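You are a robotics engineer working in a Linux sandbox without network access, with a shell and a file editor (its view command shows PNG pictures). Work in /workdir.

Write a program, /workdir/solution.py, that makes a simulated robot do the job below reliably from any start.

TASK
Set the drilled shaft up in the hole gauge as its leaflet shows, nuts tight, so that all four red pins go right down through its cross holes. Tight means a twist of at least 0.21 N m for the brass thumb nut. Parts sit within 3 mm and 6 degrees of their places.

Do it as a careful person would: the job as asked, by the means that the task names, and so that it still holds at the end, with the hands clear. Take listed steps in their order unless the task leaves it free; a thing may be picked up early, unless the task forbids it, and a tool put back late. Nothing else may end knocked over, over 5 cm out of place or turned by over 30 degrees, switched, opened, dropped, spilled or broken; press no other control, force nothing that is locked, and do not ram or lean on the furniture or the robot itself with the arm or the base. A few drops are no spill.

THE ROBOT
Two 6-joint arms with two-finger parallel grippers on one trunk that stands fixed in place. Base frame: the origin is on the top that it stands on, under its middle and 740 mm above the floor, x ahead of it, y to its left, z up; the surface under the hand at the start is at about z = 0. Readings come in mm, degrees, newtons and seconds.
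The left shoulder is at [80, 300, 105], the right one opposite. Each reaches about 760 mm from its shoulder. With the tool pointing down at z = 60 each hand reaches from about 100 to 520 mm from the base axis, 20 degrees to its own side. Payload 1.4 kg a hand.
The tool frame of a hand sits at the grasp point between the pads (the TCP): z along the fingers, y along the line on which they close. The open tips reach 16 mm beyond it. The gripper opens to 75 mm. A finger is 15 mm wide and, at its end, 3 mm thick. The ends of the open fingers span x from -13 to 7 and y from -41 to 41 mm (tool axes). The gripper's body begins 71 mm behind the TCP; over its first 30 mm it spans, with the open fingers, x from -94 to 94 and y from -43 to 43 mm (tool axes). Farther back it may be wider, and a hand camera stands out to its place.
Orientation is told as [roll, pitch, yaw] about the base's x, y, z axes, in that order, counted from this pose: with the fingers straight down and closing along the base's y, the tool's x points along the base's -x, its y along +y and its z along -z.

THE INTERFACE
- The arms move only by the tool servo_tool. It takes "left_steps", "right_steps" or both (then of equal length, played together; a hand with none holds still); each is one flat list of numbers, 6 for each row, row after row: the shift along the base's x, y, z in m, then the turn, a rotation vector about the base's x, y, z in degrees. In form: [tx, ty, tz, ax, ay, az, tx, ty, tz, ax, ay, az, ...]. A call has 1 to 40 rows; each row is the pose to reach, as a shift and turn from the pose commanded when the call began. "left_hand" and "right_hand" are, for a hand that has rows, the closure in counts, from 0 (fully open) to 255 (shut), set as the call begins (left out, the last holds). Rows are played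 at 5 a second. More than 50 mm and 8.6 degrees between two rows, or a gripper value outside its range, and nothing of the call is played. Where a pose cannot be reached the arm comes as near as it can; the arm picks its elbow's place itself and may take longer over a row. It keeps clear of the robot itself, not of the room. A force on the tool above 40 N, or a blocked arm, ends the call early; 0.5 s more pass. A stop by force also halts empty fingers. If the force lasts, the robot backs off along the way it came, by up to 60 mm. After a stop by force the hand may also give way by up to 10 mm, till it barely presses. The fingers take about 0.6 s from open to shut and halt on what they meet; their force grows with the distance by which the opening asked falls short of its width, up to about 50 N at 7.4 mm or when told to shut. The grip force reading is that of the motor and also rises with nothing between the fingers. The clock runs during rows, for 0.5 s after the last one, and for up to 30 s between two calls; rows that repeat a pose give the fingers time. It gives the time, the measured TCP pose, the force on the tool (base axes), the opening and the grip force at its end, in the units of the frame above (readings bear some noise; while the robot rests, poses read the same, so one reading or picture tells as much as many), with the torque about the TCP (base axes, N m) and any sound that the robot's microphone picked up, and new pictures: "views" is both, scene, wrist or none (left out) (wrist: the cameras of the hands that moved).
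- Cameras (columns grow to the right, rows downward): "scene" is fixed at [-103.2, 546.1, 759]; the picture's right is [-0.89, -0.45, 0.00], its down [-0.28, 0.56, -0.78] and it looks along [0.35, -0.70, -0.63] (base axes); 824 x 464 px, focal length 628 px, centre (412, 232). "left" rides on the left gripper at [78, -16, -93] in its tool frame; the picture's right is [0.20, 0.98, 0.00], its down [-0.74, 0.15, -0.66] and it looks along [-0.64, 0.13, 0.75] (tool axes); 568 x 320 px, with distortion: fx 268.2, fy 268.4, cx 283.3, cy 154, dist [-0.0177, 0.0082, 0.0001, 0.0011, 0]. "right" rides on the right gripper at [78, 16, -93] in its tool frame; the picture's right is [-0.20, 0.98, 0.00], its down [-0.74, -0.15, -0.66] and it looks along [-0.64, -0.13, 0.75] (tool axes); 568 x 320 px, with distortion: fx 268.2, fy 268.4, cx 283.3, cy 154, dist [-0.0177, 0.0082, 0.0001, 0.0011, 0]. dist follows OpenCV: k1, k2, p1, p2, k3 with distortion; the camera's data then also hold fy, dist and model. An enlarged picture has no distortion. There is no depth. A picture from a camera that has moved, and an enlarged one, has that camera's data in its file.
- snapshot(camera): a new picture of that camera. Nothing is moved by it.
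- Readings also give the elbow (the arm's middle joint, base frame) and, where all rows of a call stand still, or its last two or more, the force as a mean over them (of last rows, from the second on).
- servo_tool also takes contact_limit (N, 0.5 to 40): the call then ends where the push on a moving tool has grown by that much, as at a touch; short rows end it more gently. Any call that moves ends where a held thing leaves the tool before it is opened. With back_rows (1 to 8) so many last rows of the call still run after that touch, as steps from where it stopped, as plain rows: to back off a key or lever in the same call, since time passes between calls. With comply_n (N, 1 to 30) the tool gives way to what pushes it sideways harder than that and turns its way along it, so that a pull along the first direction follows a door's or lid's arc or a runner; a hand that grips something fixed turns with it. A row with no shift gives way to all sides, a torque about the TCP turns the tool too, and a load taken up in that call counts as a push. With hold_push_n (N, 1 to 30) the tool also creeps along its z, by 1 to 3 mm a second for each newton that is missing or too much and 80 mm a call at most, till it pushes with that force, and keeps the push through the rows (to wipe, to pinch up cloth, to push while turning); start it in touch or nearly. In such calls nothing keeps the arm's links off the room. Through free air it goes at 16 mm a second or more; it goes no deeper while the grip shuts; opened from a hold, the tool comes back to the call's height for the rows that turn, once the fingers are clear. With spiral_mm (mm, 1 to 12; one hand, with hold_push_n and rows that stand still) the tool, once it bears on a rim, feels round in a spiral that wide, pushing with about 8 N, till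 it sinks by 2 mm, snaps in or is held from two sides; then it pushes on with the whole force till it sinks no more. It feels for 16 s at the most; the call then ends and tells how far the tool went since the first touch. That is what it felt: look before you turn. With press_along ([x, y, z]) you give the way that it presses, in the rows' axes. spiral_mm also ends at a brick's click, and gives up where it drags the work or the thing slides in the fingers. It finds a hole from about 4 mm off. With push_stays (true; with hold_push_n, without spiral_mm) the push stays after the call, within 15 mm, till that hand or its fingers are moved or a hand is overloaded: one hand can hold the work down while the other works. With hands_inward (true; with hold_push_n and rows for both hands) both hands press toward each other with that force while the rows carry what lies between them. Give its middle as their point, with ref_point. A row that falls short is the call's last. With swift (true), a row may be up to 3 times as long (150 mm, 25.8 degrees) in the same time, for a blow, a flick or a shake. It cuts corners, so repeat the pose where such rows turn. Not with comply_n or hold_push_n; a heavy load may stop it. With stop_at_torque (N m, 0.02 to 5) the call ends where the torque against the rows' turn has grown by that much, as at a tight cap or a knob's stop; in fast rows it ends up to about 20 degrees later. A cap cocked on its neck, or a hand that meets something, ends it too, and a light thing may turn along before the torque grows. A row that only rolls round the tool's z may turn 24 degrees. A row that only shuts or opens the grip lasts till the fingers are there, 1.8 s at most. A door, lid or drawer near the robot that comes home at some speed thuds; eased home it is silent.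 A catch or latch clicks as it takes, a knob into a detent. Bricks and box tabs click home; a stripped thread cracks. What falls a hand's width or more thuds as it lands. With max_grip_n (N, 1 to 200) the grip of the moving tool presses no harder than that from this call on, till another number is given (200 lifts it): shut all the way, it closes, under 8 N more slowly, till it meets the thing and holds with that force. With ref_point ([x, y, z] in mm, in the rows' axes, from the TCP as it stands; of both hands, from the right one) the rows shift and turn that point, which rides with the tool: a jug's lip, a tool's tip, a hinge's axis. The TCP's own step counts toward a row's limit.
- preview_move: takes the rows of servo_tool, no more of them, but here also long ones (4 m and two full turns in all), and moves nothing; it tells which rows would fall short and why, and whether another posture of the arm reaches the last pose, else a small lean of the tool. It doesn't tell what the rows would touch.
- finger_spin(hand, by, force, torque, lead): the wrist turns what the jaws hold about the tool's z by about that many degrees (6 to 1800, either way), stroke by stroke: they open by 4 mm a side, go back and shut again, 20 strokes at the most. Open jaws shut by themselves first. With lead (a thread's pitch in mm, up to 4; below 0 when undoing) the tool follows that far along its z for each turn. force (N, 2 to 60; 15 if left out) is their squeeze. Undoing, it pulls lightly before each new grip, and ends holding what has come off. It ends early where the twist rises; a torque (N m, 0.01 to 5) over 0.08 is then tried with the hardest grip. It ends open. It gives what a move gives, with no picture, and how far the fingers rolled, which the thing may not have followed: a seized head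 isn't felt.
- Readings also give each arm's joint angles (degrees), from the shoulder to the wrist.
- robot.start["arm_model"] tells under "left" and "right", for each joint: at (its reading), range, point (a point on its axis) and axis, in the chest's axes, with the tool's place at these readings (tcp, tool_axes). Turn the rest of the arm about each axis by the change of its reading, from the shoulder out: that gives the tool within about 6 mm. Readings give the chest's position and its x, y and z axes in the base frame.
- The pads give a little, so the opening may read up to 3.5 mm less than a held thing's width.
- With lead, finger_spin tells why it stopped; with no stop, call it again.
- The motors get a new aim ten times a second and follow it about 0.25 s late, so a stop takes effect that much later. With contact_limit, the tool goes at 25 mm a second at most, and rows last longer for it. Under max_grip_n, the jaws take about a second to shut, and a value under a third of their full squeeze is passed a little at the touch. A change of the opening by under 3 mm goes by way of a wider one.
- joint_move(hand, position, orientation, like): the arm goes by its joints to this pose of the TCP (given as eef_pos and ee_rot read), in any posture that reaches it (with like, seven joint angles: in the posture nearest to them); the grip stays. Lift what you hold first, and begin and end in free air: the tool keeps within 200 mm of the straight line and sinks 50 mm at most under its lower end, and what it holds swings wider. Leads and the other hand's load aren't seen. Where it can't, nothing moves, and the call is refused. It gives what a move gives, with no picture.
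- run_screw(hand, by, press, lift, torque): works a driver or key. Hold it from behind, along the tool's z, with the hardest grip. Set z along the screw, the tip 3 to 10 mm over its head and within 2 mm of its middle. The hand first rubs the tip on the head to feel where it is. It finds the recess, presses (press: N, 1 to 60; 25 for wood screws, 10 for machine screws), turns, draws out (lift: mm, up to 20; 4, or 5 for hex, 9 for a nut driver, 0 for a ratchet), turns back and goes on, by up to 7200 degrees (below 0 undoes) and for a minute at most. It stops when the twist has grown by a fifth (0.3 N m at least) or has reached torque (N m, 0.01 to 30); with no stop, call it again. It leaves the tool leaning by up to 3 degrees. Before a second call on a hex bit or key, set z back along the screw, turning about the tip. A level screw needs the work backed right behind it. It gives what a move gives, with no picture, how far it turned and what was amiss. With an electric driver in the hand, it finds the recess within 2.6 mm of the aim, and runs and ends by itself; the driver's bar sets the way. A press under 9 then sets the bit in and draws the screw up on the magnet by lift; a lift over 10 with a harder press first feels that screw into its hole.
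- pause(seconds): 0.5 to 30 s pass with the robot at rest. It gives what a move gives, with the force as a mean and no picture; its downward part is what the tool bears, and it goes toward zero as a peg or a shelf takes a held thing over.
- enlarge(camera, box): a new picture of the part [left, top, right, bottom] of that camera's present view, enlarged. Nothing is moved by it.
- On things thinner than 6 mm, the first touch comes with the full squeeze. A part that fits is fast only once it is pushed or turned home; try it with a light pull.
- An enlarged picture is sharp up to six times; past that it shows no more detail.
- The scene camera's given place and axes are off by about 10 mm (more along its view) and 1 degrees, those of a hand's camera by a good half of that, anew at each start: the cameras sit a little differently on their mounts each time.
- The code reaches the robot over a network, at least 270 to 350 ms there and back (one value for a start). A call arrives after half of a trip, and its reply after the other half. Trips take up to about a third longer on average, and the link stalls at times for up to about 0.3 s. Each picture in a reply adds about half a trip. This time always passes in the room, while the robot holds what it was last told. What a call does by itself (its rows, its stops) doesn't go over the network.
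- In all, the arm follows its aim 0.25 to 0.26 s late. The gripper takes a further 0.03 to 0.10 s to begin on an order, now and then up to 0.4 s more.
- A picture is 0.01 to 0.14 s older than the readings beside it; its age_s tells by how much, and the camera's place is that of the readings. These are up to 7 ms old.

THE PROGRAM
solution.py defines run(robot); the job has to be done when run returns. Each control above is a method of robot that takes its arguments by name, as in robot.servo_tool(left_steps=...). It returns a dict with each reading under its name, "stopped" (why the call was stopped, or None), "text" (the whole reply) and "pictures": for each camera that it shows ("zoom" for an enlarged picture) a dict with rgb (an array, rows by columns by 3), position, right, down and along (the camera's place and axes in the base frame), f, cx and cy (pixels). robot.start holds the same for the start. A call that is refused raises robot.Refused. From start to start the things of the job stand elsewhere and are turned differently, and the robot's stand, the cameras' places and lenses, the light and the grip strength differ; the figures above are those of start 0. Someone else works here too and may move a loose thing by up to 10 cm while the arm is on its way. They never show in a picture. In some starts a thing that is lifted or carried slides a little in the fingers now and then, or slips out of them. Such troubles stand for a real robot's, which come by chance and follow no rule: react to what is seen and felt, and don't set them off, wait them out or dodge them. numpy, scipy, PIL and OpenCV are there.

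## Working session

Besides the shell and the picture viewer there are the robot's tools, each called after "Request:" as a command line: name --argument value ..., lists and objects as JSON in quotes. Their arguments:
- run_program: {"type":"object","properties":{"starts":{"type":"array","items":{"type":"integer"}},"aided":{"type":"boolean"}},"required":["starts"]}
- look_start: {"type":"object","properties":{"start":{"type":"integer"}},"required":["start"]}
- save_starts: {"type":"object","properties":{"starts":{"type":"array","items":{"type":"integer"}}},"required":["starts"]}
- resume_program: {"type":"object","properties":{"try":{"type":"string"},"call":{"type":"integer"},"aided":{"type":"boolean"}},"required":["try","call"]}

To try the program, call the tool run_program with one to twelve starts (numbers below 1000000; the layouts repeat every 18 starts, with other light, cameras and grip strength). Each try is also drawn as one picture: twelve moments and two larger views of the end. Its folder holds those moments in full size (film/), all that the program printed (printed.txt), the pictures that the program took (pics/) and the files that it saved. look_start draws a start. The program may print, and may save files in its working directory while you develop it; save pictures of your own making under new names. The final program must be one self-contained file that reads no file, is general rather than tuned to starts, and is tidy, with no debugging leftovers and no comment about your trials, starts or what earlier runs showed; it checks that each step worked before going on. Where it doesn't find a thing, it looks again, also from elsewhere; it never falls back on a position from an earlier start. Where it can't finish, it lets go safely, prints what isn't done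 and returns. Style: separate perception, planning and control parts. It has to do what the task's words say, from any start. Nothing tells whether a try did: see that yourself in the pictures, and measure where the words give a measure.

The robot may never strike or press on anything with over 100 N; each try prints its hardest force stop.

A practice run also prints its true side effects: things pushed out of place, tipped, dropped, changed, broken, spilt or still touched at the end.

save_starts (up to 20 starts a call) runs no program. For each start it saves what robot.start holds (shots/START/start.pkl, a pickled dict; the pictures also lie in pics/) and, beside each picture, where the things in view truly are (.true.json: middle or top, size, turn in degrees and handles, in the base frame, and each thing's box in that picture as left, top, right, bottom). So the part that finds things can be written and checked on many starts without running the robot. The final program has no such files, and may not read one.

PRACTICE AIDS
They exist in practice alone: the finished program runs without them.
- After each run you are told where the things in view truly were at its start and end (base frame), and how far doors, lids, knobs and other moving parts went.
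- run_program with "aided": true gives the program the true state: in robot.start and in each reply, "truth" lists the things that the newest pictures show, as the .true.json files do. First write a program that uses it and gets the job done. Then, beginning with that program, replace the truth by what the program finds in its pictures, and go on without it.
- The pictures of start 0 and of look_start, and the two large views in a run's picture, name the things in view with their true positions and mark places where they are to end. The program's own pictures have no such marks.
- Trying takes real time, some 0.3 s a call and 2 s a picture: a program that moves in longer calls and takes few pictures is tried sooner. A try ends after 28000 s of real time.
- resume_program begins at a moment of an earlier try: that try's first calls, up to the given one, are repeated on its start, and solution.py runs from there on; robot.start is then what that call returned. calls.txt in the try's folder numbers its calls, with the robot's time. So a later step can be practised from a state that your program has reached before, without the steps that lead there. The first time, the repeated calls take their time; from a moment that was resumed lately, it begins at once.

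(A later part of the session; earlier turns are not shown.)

```bash
cd /workdir/dev; cat src/40_bench.py
```

```text
# ======================================================================================
# Perception: finding things and keeping track of them
# ======================================================================================

CELL = 2.5          # of the maps on which footprints are sought
NEAR = 250          # from within this distance a picture shows a thing's details
ROUND = 30          # footprints shorter than this are taken as discs
ASLANT = 0.8        # the share of its edges that a picture must bear out for a thing in any attitude


class View:
    """What a hand's camera shows from one posture: its whole picture and enlarged parts."""

    def __init__(self, picture, model, joints, opening, enlarge):
        self.pictures, self.model, self.joints, self.enlarge = [picture], model, joints, enlarge
        self.fingers, self._free = finger_cover(opening), None

    @property
    def camera(self):
        return self.model.camera(self.joints)

    def zoom(self, points, border):
        """Adds an enlarged picture of points in the room, with a border around them, unless there is one."""
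        whole, points = self.pictures[0], carry(inverse(self.camera), points)
        pixels, border = whole.project(points), border * whole.focal[0] / max(points[:, 2].mean(), 50)
        low, high = (np.clip(corner, 0, whole.size) for corner in (pixels.min(0) - border, pixels.max(0) + border))
        share = max(((high - low) / whole.size).max(), 0.17)
        if share < 0.75 and not any(p.focal[0] * share > 0.7 * whole.focal[0] and p.contains(p.project(points), 8).all()
                                    for p in self.pictures):
            size = (share * whole.size).astype(int)
            corner = np.clip((low + high - size) / 2, 1, whole.size - size - 1).astype(int)
            self.pictures.append(self.enlarge(np.r_[corner, corner + size].tolist()))

    def shows(self, points):
        """The pixels of points in the room, and whether the hand leaves them in sight."""
        whole = self.pictures[0]
        if self._free is None:
            columns, rows = np.meshgrid(*(np.arange(2, size, 4) for size in whole.size))
            ends = carry(self.model.mount, 300 * whole.rays(np.c_[columns.ravel(), rows.ravel()]))
            self._free = ~self.fingers.hides(self.model.mount[:3, 3], ends, 1.5).reshape(rows.shape)
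        points = carry(inverse(self.camera), points)
        pixels = whole.project(points)
        cells = np.clip(pixels / 4, 0, np.array(self._free.shape[::-1]) - 1).astype(int)
        return pixels, whole.contains(pixels, 2) & (points[..., 2] > 30) & self._free[cells[..., 1], cells[..., 0]]

    def fit(self, shape, guess, covariance, covers=(), reaches=(4, 2, 1, 0.5), begins=()):
        """As fit_shape, with all poses in the room, from the best of some begins; covers lists (shape, pose)."""
        camera = self.camera
        back = inverse(camera)
        covers = [(self.fingers, inverse(self.model.mount), 1.0)] + [(c, back @ place, -0.4) for c, place in covers]
        guess, prior = back @ guess, np.linalg.inv(covariance)

        def merit(fit):
            move = as_move(inverse(guess) @ fit.pose)
            return fit.merit * (1 - 0.008 * move @ prior @ move)

        rough = [fit_shape(shape, guess, covariance, self.pictures, covers, reaches[:2], back @ begin)
                 for begin in begins]
        begin = max(rough, key=merit).pose if rough else None
        fit = fit_shape(shape, guess, covariance, self.pictures, covers, reaches[bool(rough):], begin)
        fit.pose = camera @ fit.pose
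        return fit


def scatter(place, covariance, count):
    """A pose, and others spread around it as its covariance suggests."""
    moves = np.random.default_rng(0).normal(0, 1.2, (count // 2, 6)) @ np.linalg.cholesky(covariance).T
    return [place] + [place @ small_move(sign * move) for move in moves for sign in (1, -1)]


def rolls(place):
    """A shaft's pose, turned about its axis through all that looks different."""
    return [place @ pose(rotation=rot_x(roll)) for roll in range(-90, 90, 10)]


def refine_shaft(view, fit, covers):
    """Improves a shaft's fit by trying it farther along its axis and turned about it, as its outline hides both."""
    for stage in ("along", "about", "along"):
        if 0.35 < fit.score < 0.9:
            begins = rolls(fit.pose) if stage == "about" else [fit.pose @ pose(x * X) for x in np.arange(-52, 53, 4.33)]
            covariance = spread((60 if stage == "along" else 3, 1.5, 1.5), (60 if stage == "about" else 8, 1, 1))
            other = view.fit(SHAFT.shape, fit.pose, covariance, covers, (3, 1.5, 0.8, 0.5), begins)
            if other.score > fit.score + 0.03 and other.seen > 0.7 * fit.seen:
                fit = other
    return fit


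def refine_ends(view, kind, fit, covers):
    """Turns the fit of a pin or a nut end for end if its thin part shows there, as the thick part looks alike."""
    same, other = (view.fit(kind.shape, fit.pose @ change, spread(3, 4, pose(kind.heart)), covers, (2, 1, 0.6))
                   for change in (pose(), pose(2 * kind.heart, rot_x(180))))
    ratings = [each.merit * each.score ** 2 for each in (fit, same, other)]
    return other if ratings[2] > 1.12 * max(ratings[:2]) else fit


def refine_loose_nut(view, fit, covers, level):
    """As refine_ends, for a nut whose middle rests at a level whichever way up it lies."""
    other, eye = refine_ends(view, NUT, fit, covers), view.camera[:3, 3]
    if other is not fit:
        sight = carry(other.pose, NUT.middle) - eye
        other.pose = shifted(other.pose, sight * ((level - eye[2]) / sight[2] - 1))
    return other


def refine_placed_nut(view, fit, covers):
    """As refine_ends, for a nut that may also hang crooked on its stud."""
    if 0.45 < fit.score < 0.9:
        covariance = spread(3, (20, 20, 1), pose(NUT.heart))
        other = view.fit(NUT.shape, fit.pose, covariance, covers, (4, 2, 1, 0.6), scatter(fit.pose, covariance, 30))
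        fit = other if other.score > max(fit.score + 0.06, 0.72) else fit
    return refine_ends(view, NUT, fit, covers)


def tumbles(kind, frame, heart, eye):
    """Poses of a thing that rests aslant against others, where eye sees a footprint's frame and its heart."""
    if kind.size < 50:
        spins = range(0, 180, 30) if kind is VEE else [0]
        angles = itertools.product(range(0, 360, 30), range(15, 180, 30), spins)
        rotations, hearts = [rot_z(yaw) @ rot_x(tilt) @ rot_z(spin) for yaw, tilt, spin in angles], [heart]
    else:
        across = unit(np.cross(heart - eye, frame[:3, 0]))
        angles = itertools.product(range(-30, 31, 10), range(-60, 61, 30) if kind is BAR else [0])
        rotations = [turn(slant * across) @ frame[:3, :3] @ rot_x(roll) for slant, roll in angles]
        hearts = [eye + (heart - eye) * (level - eye[2]) / (heart[2] - eye[2]) for level in range(15, 80, 15)]
    return [pose(point, rotation) @ pose(-kind.heart) for point in hearts for rotation in rotations]


def level_spread(place, shift, height, tilt, yaw):
    """Covariance of a thing's pose from its deviations along and about the room's axes."""
    return spread((shift, shift, height), (tilt, tilt, yaw), pose(rotation=place[:3, :3].T))


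def level_grid(low, high, step, level):
    x, y = np.mgrid[low[0]:high[0]:step, low[1]:high[1]:step]
    return np.dstack([x, y, np.full(x.shape, float(level))])


def within(points, area):
    """Which points lie over an area, given by its low and its high corner."""
    return np.all((points[..., :2] >= area[0]) & (points[..., :2] <= area[1]), axis=-1)


def footprint_masks(footprint, yaw):
    """The inside of a footprint, and a band around it."""
    length, width = footprint
    reach = int((np.hypot(length, width) + 18) / CELL)
    x, y = np.tensordot(rot_z(-yaw)[:2, :2], CELL * np.mgrid[-reach:reach + 1, -reach:reach + 1], 1)
    gap = np.hypot(x, y) - length if length < ROUND else np.maximum(np.abs(x) - length, np.abs(y) - width)
    masks = ramp(-gap, 0, width / 2), (gap > 2) & (gap < 9 + min(width, 20) / 3)
    return [(mask / mask.sum()).astype(np.float32) for mask in masks]


def footprints(view, lie, area, most):
    """Where in an area (low and high corner) a lie's tint fills its footprint: (merit, frame), best first."""
    (length, width), (low, high) = lie.footprint, np.asarray(area, float)
    grid = level_grid(low - length, high + length, CELL, lie.level)
    pixels, shown = view.shows(grid)
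    grid = grid[..., :2]
    if not shown.any():
        return []
    tint = lie.tint(cv2.blur(view.pictures[0].rgb, (3, 3))).astype(np.float32)
    tint = cv2.remap(tint, pixels.astype(np.float32), None, cv2.INTER_LINEAR)
    maps = np.dstack([tint * shown, shown]).astype(np.float32)
    yaws = [0] if length < ROUND else np.arange(0, 90 if length == width else 180, np.clip(40 * width / length, 3, 10))
    merits = []
    for yaw in yaws:
        inside, around = (cv2.filter2D(maps, -1, mask, borderType=cv2.BORDER_CONSTANT)
                          for mask in footprint_masks(lie.footprint, yaw))
        merits.append((inside[..., 0] / (inside[..., 1] + 0.05) - around[..., 0] / (around[..., 1] + 0.05))
                      * ramp(inside[..., 1], 0.15, 0.7))
    merit = np.max(merits, axis=0) * within(grid, area)
    found = []
    while len(found) < most and merit.max() > 0.25:
        cell = np.unravel_index(merit.argmax(), merit.shape)
        frame = pose((*grid[cell], 0), rot_z(yaws[int(np.argmax([m[cell] for m in merits]))]))
        found.append((float(merit[cell]), frame))
        x, y = np.moveaxis((grid - grid[cell]) @ frame[:2, :2], -1, 0)
        merit[(np.abs(x) < length + 5) & (np.abs(y) < width + 5)] = 0
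    return found


class Thing:
    """A thing with its pose, the height at which its middle rests and the distance it was measured from."""

    def __init__(self, kind, place):
        self.kind, self.pose, self.distance = kind, place, np.inf
        self.level = self.middle[2]
        self.hemmed_in = False      # whether the fingers have failed to get round it

    @property
    def middle(self):
        return carry(self.pose, self.kind.middle)

    @property
    def heart(self):
        return carry(self.pose, self.kind.heart)

    @property
    def corners(self):
        return carry(self.pose, self.kind.shape.corners)

    @property
    def boxes(self):
        return [upright_box(*box, self.pose) for box in self.kind.boxes]


def find_base(view, area):
    """The best fit of the gauge's base in a view, or None."""
    fits = []
    for _, frame in footprints(view, BASE.lies[0], area, 2):
        covariance = level_spread(frame, 15, 15, 5, 5)
        fits.append(view.fit(BASE.shape, frame, covariance, (), (20, 10, 5, 2.5, 1.5)))
        if fits[-1].score < 0.8:
            begins = scatter(frame, level_spread(frame, 15, 15, 2, 2), 24)
            fits.append(view.fit(BASE.shape, frame, covariance, (), (16, 8, 4, 2.5, 1.5), begins))
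    return max((fit for fit in fits if fit.score > 0.65 and fit.seen > 0.5), key=lambda fit: fit.merit, default=None)


def sight_base(view, frame):
    """The fit of the base in a view, where it is known to be about at frame; or None."""
    fit = view.fit(BASE.shape, frame, spread(8, 3), (), (12, 6, 3, 1.5, 1))
    if fit.score < 0.75:
        fit = find_base(view, (frame[:2, 3] - 70, frame[:2, 3] + 70))
        if fit and fit.pose[:3, 0] @ frame[:3, 0] < 0:
            fit.pose = fit.pose @ pose(rotation=rot_z(180))
    return fit if fit and fit.score > 0.68 and fit.seen > 0.4 else None


class Bench:
    """What is known of the gauge, of the parts that sit in it and of those that lie around."""

    def __init__(self, frame):
        self.frame = frame
        self.gauge, self.loose, self.seated, self.held = BASE.shape, [], {}, None
        self.rest, self.hints, self.looks = [], [], []
        self.strayed, self.upset = set(), set()     # kinds that have been lost, and that may have toppled
        self.phantoms = []                          # things that a closer look did not bear out
        x, y = frame[:2, 3]
        self.area = np.array([(50, y - 430), (x + 180, y + 290)])
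        self.outskirts = self.area + [(-60, -140), (20, 140)]
        self.cells = level_grid(*self.outskirts, 20, 10)
        self.unseen = within(self.cells, self.area) * 1.0

    @property
    def things(self):
        return [Thing(BASE, self.frame)] + self.loose + list(self.seated.values())

    def missing(self, kind):
        return kind.count - sum(thing.kind is kind for thing in self.things + [self.held] if thing)

    @property
    def incomplete(self):
        return any(self.missing(kind) for kind in LOOSE_KINDS)

    def in_gauge(self, thing):
        return inverse(self.frame) @ thing.pose

    def spares(self, kind):
        return [thing for thing in self.loose if thing.kind is kind]

    def mark(self, seat, filled):
        """Notes whether a seat is filled; what sits in it helps to fix the gauge in pictures."""
        self.seated.pop(seat.name, None)
        if filled:
            self.seated[seat.name] = Thing(seat.kind, self.frame @ seat.pose)
        self.gauge = Shape()
        self.gauge.join(BASE.shape, pose())
        for other in SEATS:
            if other.name in self.seated:
                self.gauge.join(other.kind.shape, other.pose)

    def covers(self, view, target, size, without=None):
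        """The known things that may stand between the camera and a ball around a point."""
        eye = view.camera[:3, 3]
        return [(thing.kind.shape, thing.pose) for thing in self.things
                if thing is not without and line_distances(thing.middle, eye, target) < thing.kind.size + size]

    def measure(self, view, thing, guess, covariance, reaches, begins=()):
        covers = self.covers(view, thing.middle, thing.kind.size, thing)
        fit = view.fit(thing.kind.shape, guess, covariance, covers, reaches, begins)
        near = norm(thing.middle - view.camera[:3, 3]) < NEAR
        if near and thing.kind is NUT:
            return refine_loose_nut(view, fit, covers, thing.level)
        return refine_ends(view, PIN, fit, covers) if near and thing.kind is PIN and abs(guess[2, 2]) < 0.7 else fit

    def confirm(self, view, thing):
        """Measures a loose thing anew; gives whether it is there, or None if the view cannot tell."""
        distance = norm(thing.middle - view.camera[:3, 3])
        if distance > 400 or not view.shows(thing.middle)[1]:
            return None
        guess = shifted(thing.pose, (thing.level - thing.middle[2]) * Z)
        covariance = level_spread(guess, 4, 1.5, 2, 3 if thing.kind.size > 50 else 8)
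        if thing.kind is SHAFT:
            covariance[3, 3] = 12 ** 2
        begins = scatter(guess, covariance, 0 if distance > NEAR else 40 if thing.kind is SHAFT else 10)
        fit = self.measure(view, thing, guess, covariance, (4, 2, 1.2, 0.7), begins)
        if thing.kind is SHAFT and distance < NEAR:
            fit = refine_shaft(view, fit, self.covers(view, thing.middle, SHAFT.size, thing))
        trace('confirm', thing.kind, view, fit, distance, guess)  #DEV
        doubtful = thing.kind in (VEE, NUT) and distance < NEAR and fit.score < 0.85
        if doubtful and self.reconsider(view, thing, fit.score):
            return True
        if fit.seen > 0.3 and fit.score > thing.kind.found - 0.1:
            if distance < thing.distance + 20:
                thing.pose, thing.distance = fit.pose, distance
            return True
        return False if fit.seen > 0.6 and fit.score < 0.55 * thing.kind.found and distance < 290 else None

    def reconsider(self, view, thing, score):
        """Tries all ways in which a thing may lie where it is; gives whether one beats a score and is taken over."""
        kind = thing.kind
        if kind not in self.upset:
            return False
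        frame = pose((*thing.heart[:2], thing.level - thing.middle[2] + thing.corners[:, 2].min()))
        fit, other = max((self.identify(view, kind, lie, frame, thing) for lie in kind.lies),
                         key=lambda pair: pair[0].score)
        trace('cand', thing.kind, view, fit, -1, frame)  #DEV
        if fit.score < ASLANT:
            fit, other = self.identify_aslant(view, kind, kind.lies[0], frame, thing)
        if fit.seen < 0.5 or fit.score < max(score + 0.07, ASLANT):
            return False
        thing.pose, thing.level, thing.distance = other.pose, other.level, other.distance
        return True

    def sight_gauge(self, view, frame, seat=None):
        """The gauge's pose as a view shows it, where it is about at frame and a seat may be filled; or None."""
        covers = [(thing.kind.shape, thing.pose) for thing in self.loose + [self.held]
                  if thing and norm(thing.middle - frame[:3, 3]) < 200]
        covers += [(seat.kind.shape, frame @ seat.pose)] if seat else []
        covariance = spread(2.5, 0.8)
        fit = view.fit(self.gauge, frame, covariance, covers, (4, 2, 1, 0.6))
        if fit.score < 0.72:
            fit = view.fit(self.gauge, frame, covariance, covers, (4, 2, 1, 0.6), scatter(frame, 2 * covariance, 12))
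        trace('gauge', self.gauge, view, fit, as_move(inverse(frame) @ fit.pose), frame)  #DEV
        return fit.pose if fit.score > 0.45 else None

    def sight_seat(self, view, frame, seat):
        """The pose, in the gauge's frame, of a part that stands in or on a seat; None if none is seen."""
        guess = frame @ seat.pose
        covariance = level_spread(guess, 1.0, seat.entry, 1.0 if seat.kind is BAR else 2.5, 2)
        begins = [shifted(guess, height * Z) for height in np.arange(0, seat.entry + 2, 3)]
        if seat.kind is SHAFT:
            covariance = spread((1, 0.7, 2), (40, 1, 1))
            begins += rolls(guess)
        view.zoom(np.vstack([carry(begin, np.clip(seat.kind.shape.corners, -45, 45)) for begin in begins]), 6)
        covers = [(self.gauge, frame)]
        fit = view.fit(seat.kind.shape, guess, covariance, covers, (3, 1.5, 0.8, 0.5), begins)
        if seat.kind is PIN:
            fit = refine_ends(view, PIN, fit, covers)
        elif seat.kind is NUT:
            fit = refine_placed_nut(view, fit, covers)
        trace('check', seat.kind, view, fit, np.array(misfit(seat, inverse(frame) @ fit.pose)), guess)  #DEV
        return inverse(frame) @ fit.pose if fit.score > seat.kind.found - 0.1 and fit.seen > 0.25 else None

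    def sight_load(self, view, tool, load):
        """The pose in the hand of the held thing, which may have slid from where it was; or None."""
        kind, guess, pads = self.held.kind, tool @ load, inverse(load) @ pose(8 * Z)
        view.zoom(carry(guess, np.clip(kind.shape.corners, -45, 45)), 10)
        covariance = spread((1.5, 0.7, 1.5), (4 if kind is SHAFT else 1.5, 3, 1.5), pads)
        covers = self.covers(view, carry(guess, kind.middle), kind.size)
        fit = view.fit(kind.shape, guess, covariance, covers, (3, 1.5, 0.8, 0.5))
        if fit.score < 0.88:
            covariance = spread((5, 0.7, 5), (15 if kind is SHAFT else 1.5, 6 if kind.size > 50 else 15, 1.5), pads)
            slid = view.fit(kind.shape, guess, covariance, covers, (3, 1.5, 0.8, 0.5), scatter(guess, covariance, 40))
            if slid.score > max(fit.score + 0.06, 0.75) and slid.support > fit.support:
                fit = slid
        trace('load', kind, view, fit, as_move(inverse(tool) @ fit.pose @ inverse(load)), guess)  #DEV
        return inverse(tool) @ fit.pose if fit.score > 0.5 else None

    def solids(self, kind, without=None):
        """The robot's feet and the known things, but for what a kind is kept in."""
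        things = [thing for thing in self.things if thing is not without and (thing.kind, kind) != (HOLDER, PIN)]
        rest = [] if kind is SHAFT else self.rest
        return Obstacles(ROBOT_BOXES + [box for thing in things for box in thing.boxes] + rest)

    def taken(self, point, kind):
        """Whether a point lies in or close to something else than a thing of a kind that is sought."""
        return self.solids(kind).clearance(np.r_[point, 0][None], -99) < 5

    def hidden(self, view, point):
        """Whether a known thing stands between the camera and a point."""
        return any(shape.hides(carry(inverse(place), view.camera[:3, 3]), carry(inverse(place), [point]), -0.5)[0]
                   for shape, place in self.covers(view, point, 0))

    def haunts(self, kind):
        """The lies in which a kind is sought, each with its area; what has fallen may lie on other things."""
        area = self.outskirts if kind in self.strayed else self.area
        if kind not in self.upset:
            return [(lie, area) for lie in kind.lies if not lie.fallen]
        plate = Thing(BASE, self.frame).corners[:, :2]
        floors = [(0, area), (PLATE, plate)]
        floors += [(thing.corners[:, 2].max(), thing.corners[:, :2])
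                   for thing in self.spares(HOLDER) + self.spares(BAR)]
        if kind in (BAR, SHAFT):
            floors.append((PLATE + 31, plate))
        if "bar" in self.seated:
            floors.append((BAR_LEVEL + 12, plate))
        return [(lie._replace(level=lie.level + top, poses=[shifted(place, top * Z) for place in lie.poses]),
                 (outline.min(0), outline.max(0)))
                for top, outline in floors for lie in kind.lies if not (top and lie.kept)]

    def identify(self, view, kind, lie, frame, without=None):
        """The best fit among the poses that share a footprint, and the thing in that pose."""
        things = [Thing(kind, frame @ place) for place in lie.poses]
        view.zoom(np.vstack([thing.corners for thing in things]), 5)
        covers = self.covers(view, things[0].middle, kind.size, without)
        spreads = [level_spread(thing.pose, 5, 1.5, 2, 3 if kind.size > 50 else 10) for thing in things]
        rough = [view.fit(kind.shape, thing.pose, covariance, covers, (6, 3, 1.5))
                 for thing, covariance in zip(things, spreads)]
        best = int(np.argmax([fit.merit for fit in rough]))
        thing, begins = things[best], scatter(rough[best].pose, spreads[best] / 3, 16 * (kind is SHAFT))
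        fit = view.fit(kind.shape, thing.pose, spreads[best], covers, (2, 1.5, 1, 0.6), begins)
        if kind is SHAFT:
            fit = refine_shaft(view, fit, covers)
        elif kind is NUT and kind in self.upset:
            fit = refine_loose_nut(view, fit, covers, thing.level)
        thing.pose, thing.distance = fit.pose, norm(thing.middle - view.camera[:3, 3])
        return fit, thing

    def identify_aslant(self, view, kind, lie, frame, without=None):
        """As identify, for a thing that may lean in any way on the table or on known things."""
        eye, heart = view.camera[:3, 3], frame[:3, 3] + lie.level * Z
        covers, supports = self.covers(view, heart, kind.size, without), self.solids(kind, without)
        fits = [Fit(place) for place in tumbles(kind, frame, heart, eye)]
        for keep, reaches, slack in ((24, (7, 4), 20), (5, (4, 2.5, 1.5), 12), (1, (2, 1.2, 0.6), 7)):
            fits = [view.fit(kind.shape, fit.pose, level_spread(fit.pose, 6, 12, 15, 15), covers, reaches)
                    for fit in fits]
            fits = [fit for fit in fits if abs(supports.clearance(kind.spheres_at(fit.pose))) < slack]
            fits = sorted(fits, key=lambda fit: -fit.merit)[:keep] or [Fit(frame)]
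        fit = refine_shaft(view, fits[0], covers) if kind is SHAFT else fits[0]
        trace('cand', kind, view, fit, -2, frame)  #DEV
        thing = Thing(kind, fit.pose)
        thing.distance = norm(thing.middle - eye)
        return fit, thing

    def leads(self, view, kind):
        """Where a view hints at a thing of a kind: (merit, lie, frame, outline of the footprint), best first."""
        leads = []
        for lie, area in self.haunts(kind):
            for merit, frame in footprints(view, lie, area, kind.count + 1):
                heart = frame[:3, 3] + lie.level * Z
                if not self.taken(heart, kind) and (kind.size > 50 or not self.hidden(view, heart)):
                    outline = np.array([(1, 0), (-1, 0), (0, 1), (0, -1)]) * lie.footprint @ frame[:3, :2].T
                    leads.append((merit, lie, frame, heart + outline))
        return sorted(leads, key=lambda lead: -lead[0])

    def discover(self, view, kind):
        """Adds the things of a kind that a view shows well, and notes where it hints at others."""
        def apart(point, others):
            return all(norm(unit(point - eye) - unit(other - eye)) * norm(point - eye) > 9 for other in others)

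        eye, found, clear = view.camera[:3, 3], [], []
        for merit, lie, frame, outline in self.leads(view, kind):
            heart = outline.mean(0)
            if norm(heart - eye) < 400 and merit > 0.35 and view.shows(heart + 0.8 * (outline - heart))[1].all():
                fit, thing = self.identify(view, kind, lie, frame)
                trace('cand', kind, view, fit, merit, frame)  #DEV
                found.append((fit.score - 0.03 * lie.fallen, fit, thing))
                clear.append((lie, frame, heart))
                merit *= max(fit.score, 0.6 * (kind in self.upset))
            self.hints.append((merit, kind, heart + 1.15 * (outline - heart)))
        settled, tried = [thing.heart for rank, _, thing in found if rank > 0.82], []
        for lie, frame, heart in clear if kind in self.upset else ():
            if len(tried) < 2 and apart(heart, settled + tried):
                tried.append(heart)
                fit, thing = self.identify_aslant(view, kind, lie, frame)
                if fit.score > ASLANT:
                    found.append((fit.score - 0.08, fit, thing))
        least, hearts = kind.found if len(self.looks) > 10 else max(kind.found, 0.72), []
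        for _, fit, thing in sorted(found, key=lambda entry: -entry[0]):
            refuted = sum(other.kind is kind and norm(other.heart - thing.heart) < 15 for other in self.phantoms)
            if (fit.score > least + 0.04 * min(refuted, 3) and fit.seen > (0.45 if kind is PIN else 0.7)
                    and self.missing(kind) and apart(thing.heart, hearts)):
                hearts.append(thing.heart)
                self.loose.append(thing)
                if kind is SHAFT and not self.rest and thing.level > 20:
                    level = pose((*thing.middle[:2], 21), rot_z(heading(fit.pose[:3, 0])))
                    self.rest = [upright_box(*box, level) for box in SHAFT_REST]

    def review(self, view):
        """Checks the loose things in a view and looks in it for those that are missing."""
        for thing in list(self.loose):
            if self.confirm(view, thing) is False:
                self.lose(thing, thing.middle)
        for kind in LOOSE_KINDS:
            if self.missing(kind):
                self.discover(view, kind)
        distances = np.linalg.norm(self.cells - view.camera[:3, 3], axis=-1)
        self.unseen *= np.where(view.shows(self.cells)[1], 0.1 + 0.9 * ramp(distances, 300, 480), 1)

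    def lose(self, thing, point, fallen=False):
        """Gives up what is known of a thing, which is likely to be near a point."""
        if fallen:
            self.upset.add(thing.kind)
        else:
            self.phantoms.append(thing)
        self.loose = [other for other in self.loose if other is not thing]
        self.strayed.add(thing.kind)
        self.unseen = 0.2 * self.unseen + np.exp(-(np.linalg.norm(self.cells[..., :2] - point[:2], axis=-1) / 110) ** 2)
        self.hints, self.looks = [], []

    def doubt(self, kind):
        """Makes the next search for a kind go over everything anew."""
        self.strayed.add(kind)
        self.upset.add(kind)
        self.unseen[:] = 1
        self.hints, self.looks = [], []
```

```bash
cd /workdir/dev; cat src/30_parts.py; cat harness.py
```

```text
# ======================================================================================
# The parts of the gauge: how they look, lie and may be gripped, and where they belong
# ======================================================================================

PLATE = 18.0                    # height of the base's top
BAR_LEVEL = PLATE + 35          # height of the posts
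STUDS, DOWELS, PIN_HOLES = (101.1, -101.1), (61.2, -61.2), (13, -13, 39, -39)
ALONG_X = pose(rotation=np.array([Y, Z, X]).T)

# A way of lying: the footprint (half sizes, at a level) that a tint then fills, the poses that share it, and
# whether it comes only from a fall, or from being kept in a holder.
Lie = namedtuple("Lie", "tint level footprint poses fallen kept", defaults=[False, False])
# A place in the gauge: how far above it the part first touches, and the points that must meet.
Seat = namedtuple("Seat", "name kind pose entry feelers")


class Grip:
    """The tool's pose in the part's frame, the width between the fingers and a penalty."""

    def __init__(self, tool, width, cost):
        self.tool, self.width, self.cost = tool, width, cost


class Kind:
    """A kind of thing.

    twins are the turns after which it is the same as before; found is the least share of its edges that a
    picture must bear out; makeshifts are (pose, penalty) in which it may be left in a seat if no hand gets it home.
    """

    def __init__(self, name, count, shape, boxes, lies, twins=(), grips=(), spheres=(), found=0.72, makeshifts=()):
        self.name, self.count, self.shape, self.boxes, self.lies = name, count, shape, boxes, lies
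        self.twins, self.found, self.makeshifts = [pose(rotation=twin) for twin in twins], found, list(makeshifts)
        self.grips, self.spheres = grips, np.array(spheres, float)
        self.middle = (shape.corners.min(0) + shape.corners.max(0)) / 2
        self.size = float(np.linalg.norm(shape.corners - self.middle, axis=1).max())
        self.heart = carry(inverse(lies[0].poses[0]), lies[0].level * Z)

    def spheres_at(self, place):
        return np.c_[carry(place, self.spheres[:, :3]), self.spheres[:, 3]]


def grip_at(bite, closing, tilt, width, place, cost=0.0):
    """A grip from above, tilted about its closing axis, with the point bite at place in the tool."""
    ahead = turn(np.multiply(closing, tilt)) @ -Z
    rotation = np.array([np.cross(closing, ahead), closing, ahead]).T
    return Grip(pose(bite - rotation @ place, rotation), width, cost)


def low_grip(bite, tilt, lean, width, height, less=0.0):
    """A grip of a point at a height over the table, as deep as the fingertips of a leaning hand may go, or less."""
    down = rot_y(-lean) @ Z
    side = (3 * down[0] - 1) * X
    depth = ((FINGER_TIP - side) @ down).max() - height + 0.6
    return grip_at(bite, Y, tilt, width, side + (depth + less) / down[2] * Z, 6 * less)


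def lying(middle, rotation, height, span):
    """Poses with the point middle at a height, turned about the upright through a span of angles."""
    return [pose(height * Z, rot_z(yaw) @ rotation) @ pose(-middle) for yaw in range(0, span, 30)]


def make_base():
    shape = Shape(teal, 2.5)
    shape.block((-125, -44.85, 2.4), (125, 44.85, PLATE), 0.5)
    boxes = [((-125, -45, 0), (125, 45, PLATE), 0)]
    for x in STUDS:
        top = BAR_LEVEL + 24.2
        shape.lathe(pose((x, 0, 0)), [(0, PLATE), (10, PLATE), (10, BAR_LEVEL - 1.6), (8.4, BAR_LEVEL),
                                      (4, BAR_LEVEL), (4, top - 1), (3, top), (0, top)])
        boxes += [((x - 10, -10, 0), (x + 10, 10, BAR_LEVEL), 10), ((x - 4, -4, 0), (x + 4, 4, top), 4)]
    for x, y in itertools.product(DOWELS, (13, -13)):
        shape.lathe(pose((x, y, PLATE)), [(0, 0), (2.95, 0), (2.95, 8), (2.35, 8.6), (0, 8.6)])
        boxes.append(((x - 3, y - 3, 0), (x + 3, y + 3, PLATE + 8.6), 3))
    return Kind("base", 1, shape, boxes, [Lie(teal, 12, (125, 45), [pose()])])


def make_holder():
    shape = Shape(None, 2.5)
    shape.block((-40, -40, 0), (40, 40, 35), 0.5)
    return Kind("pin holder", 1, shape, [((-41, -41, 0), (41, 41, 35), 0)], [Lie(wood, 22, (42, 42), [pose()])])


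def make_vee():
    shape = Shape(None, 1.5)
    half = [(0, 0), (23, 0), (23, 30), (11, 30), (0, 19)]
    shape.prism(ALONG_X, half[1:] + [(-y, z) for y, z in half[3:0:-1]], -10, 10)
    for sign in (1, -1):
        shape.solid([(x, sign * y, z) for x in (-10, 10) for y, z in half])
        shape.ring(pose(sign * 13 * Y), 4.3, 0, (0, -1), (-1, -1), 2)
    middle = 15 * Z
    lies = [Lie(slate, height, (27, 27), lying(middle, rotation, height, span), rotation[2, 2] < 1)
            for rotation, height, span in ((rot_x(0), 15, 180), (rot_y(90), 10, 360), (rot_x(90), 23, 360),
                                           (rot_x(180), 15, 180))]
    grips = [grip_at(middle, closing, tilt, width, (-2, 0, 8), cost)
             for closing, width, cost in ((Y, 46, 0), (X, 20, 3)) for tilt in range(-180, 180, 15)]
    grips += [low_grip(middle, 90 * sign + lean, lean, 46, 10, 1) for sign in (1, -1) for lean in (45, -45, 55, -55)]
    spheres = [(x, y, z, 5) for x in (-6, 6) for y in (-19, -6, 6, 19) for z in (5, 25)]
    return Kind("vee block", 2, shape, [((-10, -23, 0), (10, 23, 30), 0)], lies, (rot_z(0), rot_z(180)), grips, spheres)


def make_shaft():
    shape = Shape(lit, 2.5)
    half = [(5, 73.8), (4, 73.8), (4, 90), (0, 90)]
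    shape.lathe(ALONG_X, [(r, -x) for r, x in half[::-1]] + half)
    angles = np.radians(np.arange(15, 360, 30.0))
    radial = np.c_[np.cos(angles), np.sin(angles), 0 * angles]
    for x, sign in itertools.product(PIN_HOLES, (1, -1)):
        rim = 1.6 * radial + np.sqrt(25 - (1.6 * radial[:, 1:2]) ** 2) * sign * Z
        outward = unit(rim * (0, 1, 1))
        shape.add(rim + x * X, unit(np.cross(outward, radial)), outward, -outward - 0.1 * radial, 2, True)
    lies = [Lie(unwooden, 21, (68, 4.5), [pose((x, 0, 21)) for x in range(-21, 22, 7)], kept=True),
            Lie(gleam, 5, (90, 4.5), [pose(5 * Z, rot_x(roll)) for roll in range(0, 180, 30)], True)]
    grips = [grip_at(0 * Z, Y, tilt, 10, (-2, 0, depth), cost)
             for tilt in (0, 15, -15) for depth, cost in ((6, 0), (11, 8))]
    grips = [Grip(pose(rotation=rot_x(roll)) @ grip.tool, 10, grip.cost)
             for grip in grips for roll in range(-90, 90, 10)]
    twins = [rot_z(yaw) @ rot_x(roll) for yaw in (0, 180) for roll in (0, 180)]
    return Kind("shaft", 1, shape, [((-90, -5, -5), (90, 5, 5), 0)], lies, twins, grips,
                [(x, 0, 0, 5) for x in np.linspace(-86, 86, 19)], 0.56,
                [(pose(rotation=rot_x(sign * roll)), 150 + 2 * roll) for roll in (20, 40, 60) for sign in (1, -1)])


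def make_bar():
    shape = Shape(yellow, 2.5)
    shape.prism(pose(), [(-116, -14), (116, -14), (116, 14), (-116, 14)], 0, 12)
    shape.solid(list(itertools.product((-116, 116), (-14, 14), (0, 10.3))))
    for x, radius in [(x, 1.78) for x in PIN_HOLES] + [(x, 4.28) for x in STUDS]:
        shape.ring(pose(x * X), radius + 1.4, 12, (0, 1), (-1, 1))
        shape.ring(pose(x * X), radius, 10.6, (-1, 1), (-1, 0))
    grips = [grip_at(6 * Z, Y, tilt, 28, (-1, 0, 10)) for tilt in (0, 10, -10, 20, -20)]
    return Kind("bar", 1, shape, [((-116, -14, 0), (116, 14, 12), 0)], [Lie(yellow, 9, (116, 14), [pose()])],
                (rot_z(0), rot_z(180)), grips, [(x, y, 6, 6) for x in np.linspace(-111, 111, 21) for y in (-9, 9)])


def make_nut():
    shape = Shape(None, 1.5, 0.8)
    shape.lathe(pose(), [(0, 7), (14.85, 7), (14.85, 16), (0, 16)])
    shape.lathe(pose(), [(0, 0), (8, 0), (8, 7), (0, 7)], 0.5)
    shape.ring(pose(), 4.9, 16, (0, 1), (-1, 1))
    shape.ring(pose(), 4.9, 0, (0, -1), (-1, -1))
    middle = 11.5 * Z
    lies = [Lie(brass, middle[2], (14, 14), [pose()]),
            Lie(brass, 14, (12, 12), lying(middle, rot_x(90), 14.8, 360), True),
            Lie(brass, 14, (13, 13), lying(middle, rot_x(46.7), 13.8, 360), True),
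            Lie(brass, 8, (14, 14), lying(middle, rot_x(180), 4.5, 1), True)]
    grips = [grip_at(middle, Y, tilt, 29.5, (0, 0, 7.5)) for tilt in sorted(range(-135, 136, 15), key=abs)]
    grips += [low_grip(middle, 180 + tilt, tilt, 29.5, 4.5) for tilt in range(-60, 61, 15)]
    spheres = [(9 * np.cos(a), 9 * np.sin(a), 11, 6) for a in np.arange(8) * np.pi / 4] + [(0, 0, 7, 7)]
    return Kind("thumb nut", 2, shape, [((-15, -15, 0), (15, 15, 16), 15)], lies,
                [rot_z(yaw) for yaw in range(0, 360, 15)], grips, spheres)


def make_pin():
    shape = Shape(red, 1.2)
    shape.lathe(pose(), [(0, 0), (6, 0), (7, 1), (7, 19), (6, 20), (0, 20)], tinted=True)
    shape.lathe(pose(), [(0, -30), (0.4, -30), (1.4, -25.6), (1.4, 0), (0, 0)], 0.5)
    lies = [Lie(red, 45, (8, 8), [pose(35 * Z)], kept=True), Lie(red, 7, (8, 8), lying(10 * Z, rot_y(90), 7, 360))]
    grips = [grip_at(10 * Z, Y, tilt, 14, (-1, 0, 9)) for tilt in (0, -15, 15, -30, 30)]
    grips += [low_grip(11 * Z, sign * tilt, sign * (tilt - 90), 14, 7, less) for sign in (1, -1)
              for tilt in (55, 62, 70, 80, 90, 105, 120) for less in ((0, 2.5) if 70 < tilt < 120 else (0,))]
    spheres = [(0, 0, z, 7) for z in (5, 15)] + [(0, 0, z, 2) for z in (-7, -14, -21, -28)]
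    return Kind("pin", 4, shape, [((-7, -7, 0), (7, 7, 20), 7), ((-1.5, -1.5, -30), (1.5, 1.5, 0), 1.5)], lies,
                [rot_z(yaw) for yaw in range(0, 360, 15)], grips, spheres,
                makeshifts=[(pose(short * Z), 3 * short) for short in (4, 8)])


BASE, HOLDER, VEE, SHAFT, BAR, NUT, PIN = (
    make() for make in (make_base, make_holder, make_vee, make_shaft, make_bar, make_nut, make_pin))
PARTS = (BAR, SHAFT, VEE, NUT, PIN)
LOOSE_KINDS = (HOLDER,) + PARTS
SHAFT_REST = ((-72, -20, -21), (72, 20, -12), 0), ((-72, -20, -21), (-50, 20, 2), 0), ((50, -20, -21), (72, 20, 2), 0)
STEPS = [[Seat("vee block %d" % (i + 1), VEE, pose((x, 0, PLATE)), 8.6, (13 * Y, -13 * Y))
          for i, x in enumerate(DOWELS)],
         [Seat("shaft", SHAFT, pose((0, 0, PLATE + 26.07)), 12, [(x, 0, z) for x in DOWELS for z in (-7, 7)])],
         [Seat("bar", BAR, pose(BAR_LEVEL * Z), 24.2, [x * X for x in STUDS])],
         [Seat("thumb nut %d" % (i + 1), NUT, pose((x, 0, BAR_LEVEL + 12)), 12.2, (0 * Z, 16 * Z))
          for i, x in enumerate(STUDS)],
         [Seat("pin %d" % (i + 1), PIN, pose((x, 0, BAR_LEVEL + 12)), 30, (-30 * Z, -10 * Z))
          for i, x in enumerate(PIN_HOLES)]]
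SEATS = [seat for step in STEPS for seat in step]


def misfit(seat, place):
    """How far a part, at a pose in the gauge's frame, is beside its seat and how far above it."""
    misses = min((carry(place, seat.feelers) - carry(seat.pose @ twin, seat.feelers) for twin in seat.kind.twins),
                 key=lambda misses: misses.std(0).sum())
    return float(np.linalg.norm(misses[:, :2], axis=1).max()), float(misses[:, 2].max())
"""dev harness: runs lib with tracing into log.txt and overlay jpgs"""
from dbg import *
import sys,lib,os,time,traceback,copy
class Log:
    def __init__(s,robot): s.f=open('log.txt','a');s.n=0;s.plays=[];s.job=None;s.robot=robot;s.clock=0;s.t0=time.time();os.makedirs('ov',exist_ok=True)
    def w(s,*a): print('%4.0f'%s.clock,*a,file=s.f,flush=True)
    def pic(s,tag,view,items):
        s.n+=1;back=inverse(view.camera);it=[(sh,back@T) for sh,T in items];cv=[(view.fingers,inverse(view.model.mount),0)]
        ps=[view.pictures[0]]
        if len(view.pictures)>1 and items:
            c=carry(it[0][1],it[0][0].corners.mean(0));ps.append(min(view.pictures[:0:-1],key=lambda p:norm(p.project(c)-p.size/2)))
        ims=[draw(p,it,1,cv) for p in ps];h=max(i.shape[0] for i in ims)
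        cv2.imwrite('ov/%03d.jpg'%s.n,np.hstack([np.pad(i,((0,h-i.shape[0]),(0,0),(0,0))) for i in ims])[...,::-1],[1,92]);return '#%d'%s.n
    def dump(s,tag,k,view,fit,guess):
        ps=[]
        for p in view.pictures[:1]+view.pictures[1:][-2:]:
            q=copy.copy(p);q.rgb=cv2.imencode('.jpg',p.rgb.astype(np.uint8),[1,97,cv2.IMWRITE_JPEG_SAMPLING_FACTOR,cv2.IMWRITE_JPEG_SAMPLING_FACTOR_444])[1];ps.append(q)
        b=s.job.bench
        with open('views.pkl','ab') as f: pickle.dump(dict(n=s.n,tag=tag,kind=getattr(k,'name','gauge'),pics=ps,model=view.model,joints=view.joints,opening=s.job.arms[view.model.side].opening,pose=fit.pose,score=fit.score,guess=guess,frame=b.frame,seated=list(b.seated),loose=[(t.kind.name,t.pose) for t in b.loose]),f)
    def __call__(s,tag,*a):
        r1=lambda x:np.round(np.asarray(x,float),1).tolist()
        if tag=='job': s.job=a[0]
        elif tag=='play':
            arm=a[0];s.clock=arm.reply['clock'];s.plays.append((s.clock,arm.side,a[1],sys._getframe(3).f_code.co_name,sys._getframe(4).f_code.co_name,arm.aim,arm.joints,arm.load is not None))
            if arm.reply['stopped']: s.w('STOP',arm.side,arm.reply['stopped'],arm.opening,r1(arm.tool[:3,3]))
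        elif tag=='spin':
            arm=a[0];s.clock=arm.reply['clock'];s.w('spin',a[1],'|',arm.reply['stopped'],'|',[l for l in arm.reply['text'].split('\n') if not l.startswith(('left_','right_','chest','clock'))],r1(arm.tool[:3,3]),arm.joints.round(),arm.opening)
        elif tag in('cand','confirm','at grip','load','check','gauge'):
            k,view,fit,x,guess=a;sh=k if tag=='gauge' else k.shape
            p=s.pic(tag,view,[(sh,fit.pose)]) if tag!='confirm' or len(view.pictures)>1 or fit.score<.6 else ''
            if p and tag!='gauge' or fit.score<.75 and tag=='gauge': s.dump(tag,k,view,fit,guess)
            s.w('   ',tag,getattr(k,'name',''),'s%.2f v%.2f'%(fit.score,fit.seen),r1(fit.pose[:3,3]) if tag in('cand','confirm') else '',r1(x) if tag!='cand' else round(x,2),p)
        elif tag=='sight':
            seat,m,cmd,arm=a;s.w('  sight',seat.name,r1(m),'cmd',r1(cmd[:3,3]-seat.pose[:3,3]),'F',arm.reply[arm.side+'_ft_force'],'w',arm.opening)
        elif tag=='search':
            side,t,view,b=a;s.w('search',side,r1(t),{k.name:b.missing(k) for k in LOOSE_KINDS if b.missing(k)},s.pic(tag,view,[(t.kind.shape,t.pose) for t in b.loose]) if view else None)
        elif tag=='plan':
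            try:
                j=copy.copy(s.job.__dict__);j['move']=None;j['arms']={h:{k:v for k,v in x.__dict__.items() if k not in('robot','reply')} for h,x in s.job.arms.items()};j['active']=s.job.active and s.job.active.side
                P=pickle.Pickler(open('state_%d.pkl'%s.calls,'wb'));K=(BASE,)+LOOSE_KINDS;P.persistent_id=lambda o:K.index(o) if isinstance(o,Kind) else None;P.dump(j)
            except Exception as e: s.w('nopickle',e)
        elif tag=='move':
            seat,m=a;seat=m and m.seat or seat
            tl=lambda h:angle_between((h.pose@m.grip.tool)[:3,2],-Z)*(1 if (h.pose@m.grip.tool)[2,0]>-.05 else -1)
            s.w('MOVE call',s.calls,'real %.0f'%(time.time()-s.t0),seat.name,m and '%s c%.0f from %s tilt %.0f>%.0f open %.0f>%.0f w%.0f %s'%(m.side,m.cost,m.thing.pose[:3,3].round(),tl(m.take),tl(m.put),m.take.opening,m.put.opening,m.grip.width,'short %.0f'%(m.put.pose[2,3]-seat.pose[2,3]) if m.seat else 'relay %s'%m.put.pose[:3,3].round()))
        elif tag=='calibrated': m,f,n,mis=a;s.w('calibrated',m.side,n,'%.2f'%mis,'frame',r1(f[:3,3]),'%.1f'%heading(f[:3,0]),'off',r1(m.offsets),'mount',r1(as_move(inverse(MOUNTS[m.side])@m.mount)))
        elif tag=='route':
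            if a[0]<-6 or a[1]>1: s.w('   route %.0f'%a[0],a[1])
        else: s.w(tag,*[r1(x) if isinstance(x,np.ndarray) else x for x in a])
class Calls:
    def __init__(s,robot,log): s._r=robot;s._l=log;log.calls=0
    def __getattr__(s,k):
        v=getattr(s._r,k)
        if k in('start','Refused'): return v
        def f(**kw): s._l.calls+=1;return v(**kw)
        return f
def load_state(f):
    U=pickle.Unpickler(open(f,'rb'));U.persistent_load=lambda i:((BASE,)+LOOSE_KINDS)[i];st=U.load()
    for h,m in st['models'].items(): m.bounds=ArmModel(h).bounds
    b=st['bench'];b.__dict__.setdefault('phantoms',[]);st.setdefault('looks_left',300)
    for t in b.loose+list(b.seated.values()): t.__dict__.setdefault('hemmed_in',False)
    if not hasattr(b,'outskirts'): n=Bench(b.frame);b.outskirts,b.cells,b.unseen,b.hints=n.outskirts,n.cells,n.unseen,[]
    return st
def arm_drops(log):
    f='/workdir/dev/drops.txt';todo=open(f).read().split() if os.path.exists(f) else [];follow=lib.Arm.follow;rng=np.random.default_rng()
    def dropping(arm,legs,pace=40,**o):
        name=arm.load is not None and log.job.bench.held.kind.name.replace(' ','_')
        if name not in todo: return follow(arm,legs,pace,**o)
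        todo.remove(name);legs=[[arm.aim]+list(legs[0])]+list(legs[1:]);P=[j for leg in legs for j in arm.timed(leg,pace)]
        n=max(1,int(len(P)*rng.uniform(*((.62,.92) if 'late' in todo else (.15,.9)))));arm.play(P[:n]);log.w('DROP',name,(arm.tool@arm.load)[:3,3].round())
        arm.play((P[n:]+P[-1:]*2)[:2],opening=arm.opening+10);arm.grip(0);raise Stopped('emulated slip')
    lib.Arm.follow=dropping
def arm_stop(log):
    if not os.path.exists('/workdir/dev/stop.txt'): return
    n=[int(open('/workdir/dev/stop.txt').read())];stroke=lib.Job.stroke
    def counted(*a):
        n[0]-=1
        if n[0]<0: raise RuntimeError('dev stop')
        return stroke(*a)
    lib.Job.stroke=counted
def run(robot,body=None):
    log=Log(robot);lib.TRACE.append(log);arm_drops(log);arm_stop(log)
    try: (body or lib.run)(Calls(robot,log))
    except Exception as e: log.w('EXC',traceback.format_exc()[-900:]);print('EXC',repr(e))
    pickle.dump(log.plays,open('plays.pkl','wb'))
    log.w('END real %.0f cpu %.0f'%(time.time()-log.t0,time.process_time()))
    if log.job and log.job.bench: print('seated',len(log.job.bench.seated),'clock',log.clock)
def restore(robot,f):
    class R:
        start=None
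        def __getattr__(s,k): return getattr(robot,k)
    r=R();r.start=robot.pause(seconds=.5);st=load_state(f);job=Job.__new__(Job);arms={}
    for h,d in st['arms'].items():
        a=Arm.__new__(Arm);a.lead=np.zeros(3);a.astray=False;a.__dict__.update(d);a.robot=robot;a._take(r.start);arms[h]=a
    job.__dict__.update(st);job.arms=arms;job.active=arms.get(st['active']);trace('job',job);return job
def resume(f,then=None):
    def body(robot):
        job=restore(robot,f);robot._l.calls+=int(f.split('_')[-1][:-4])
        if then: return then(job)
        job.assemble();job.withdraw();print("undone",len(job.undone()))
    return lambda robot: run(robot,body)
```

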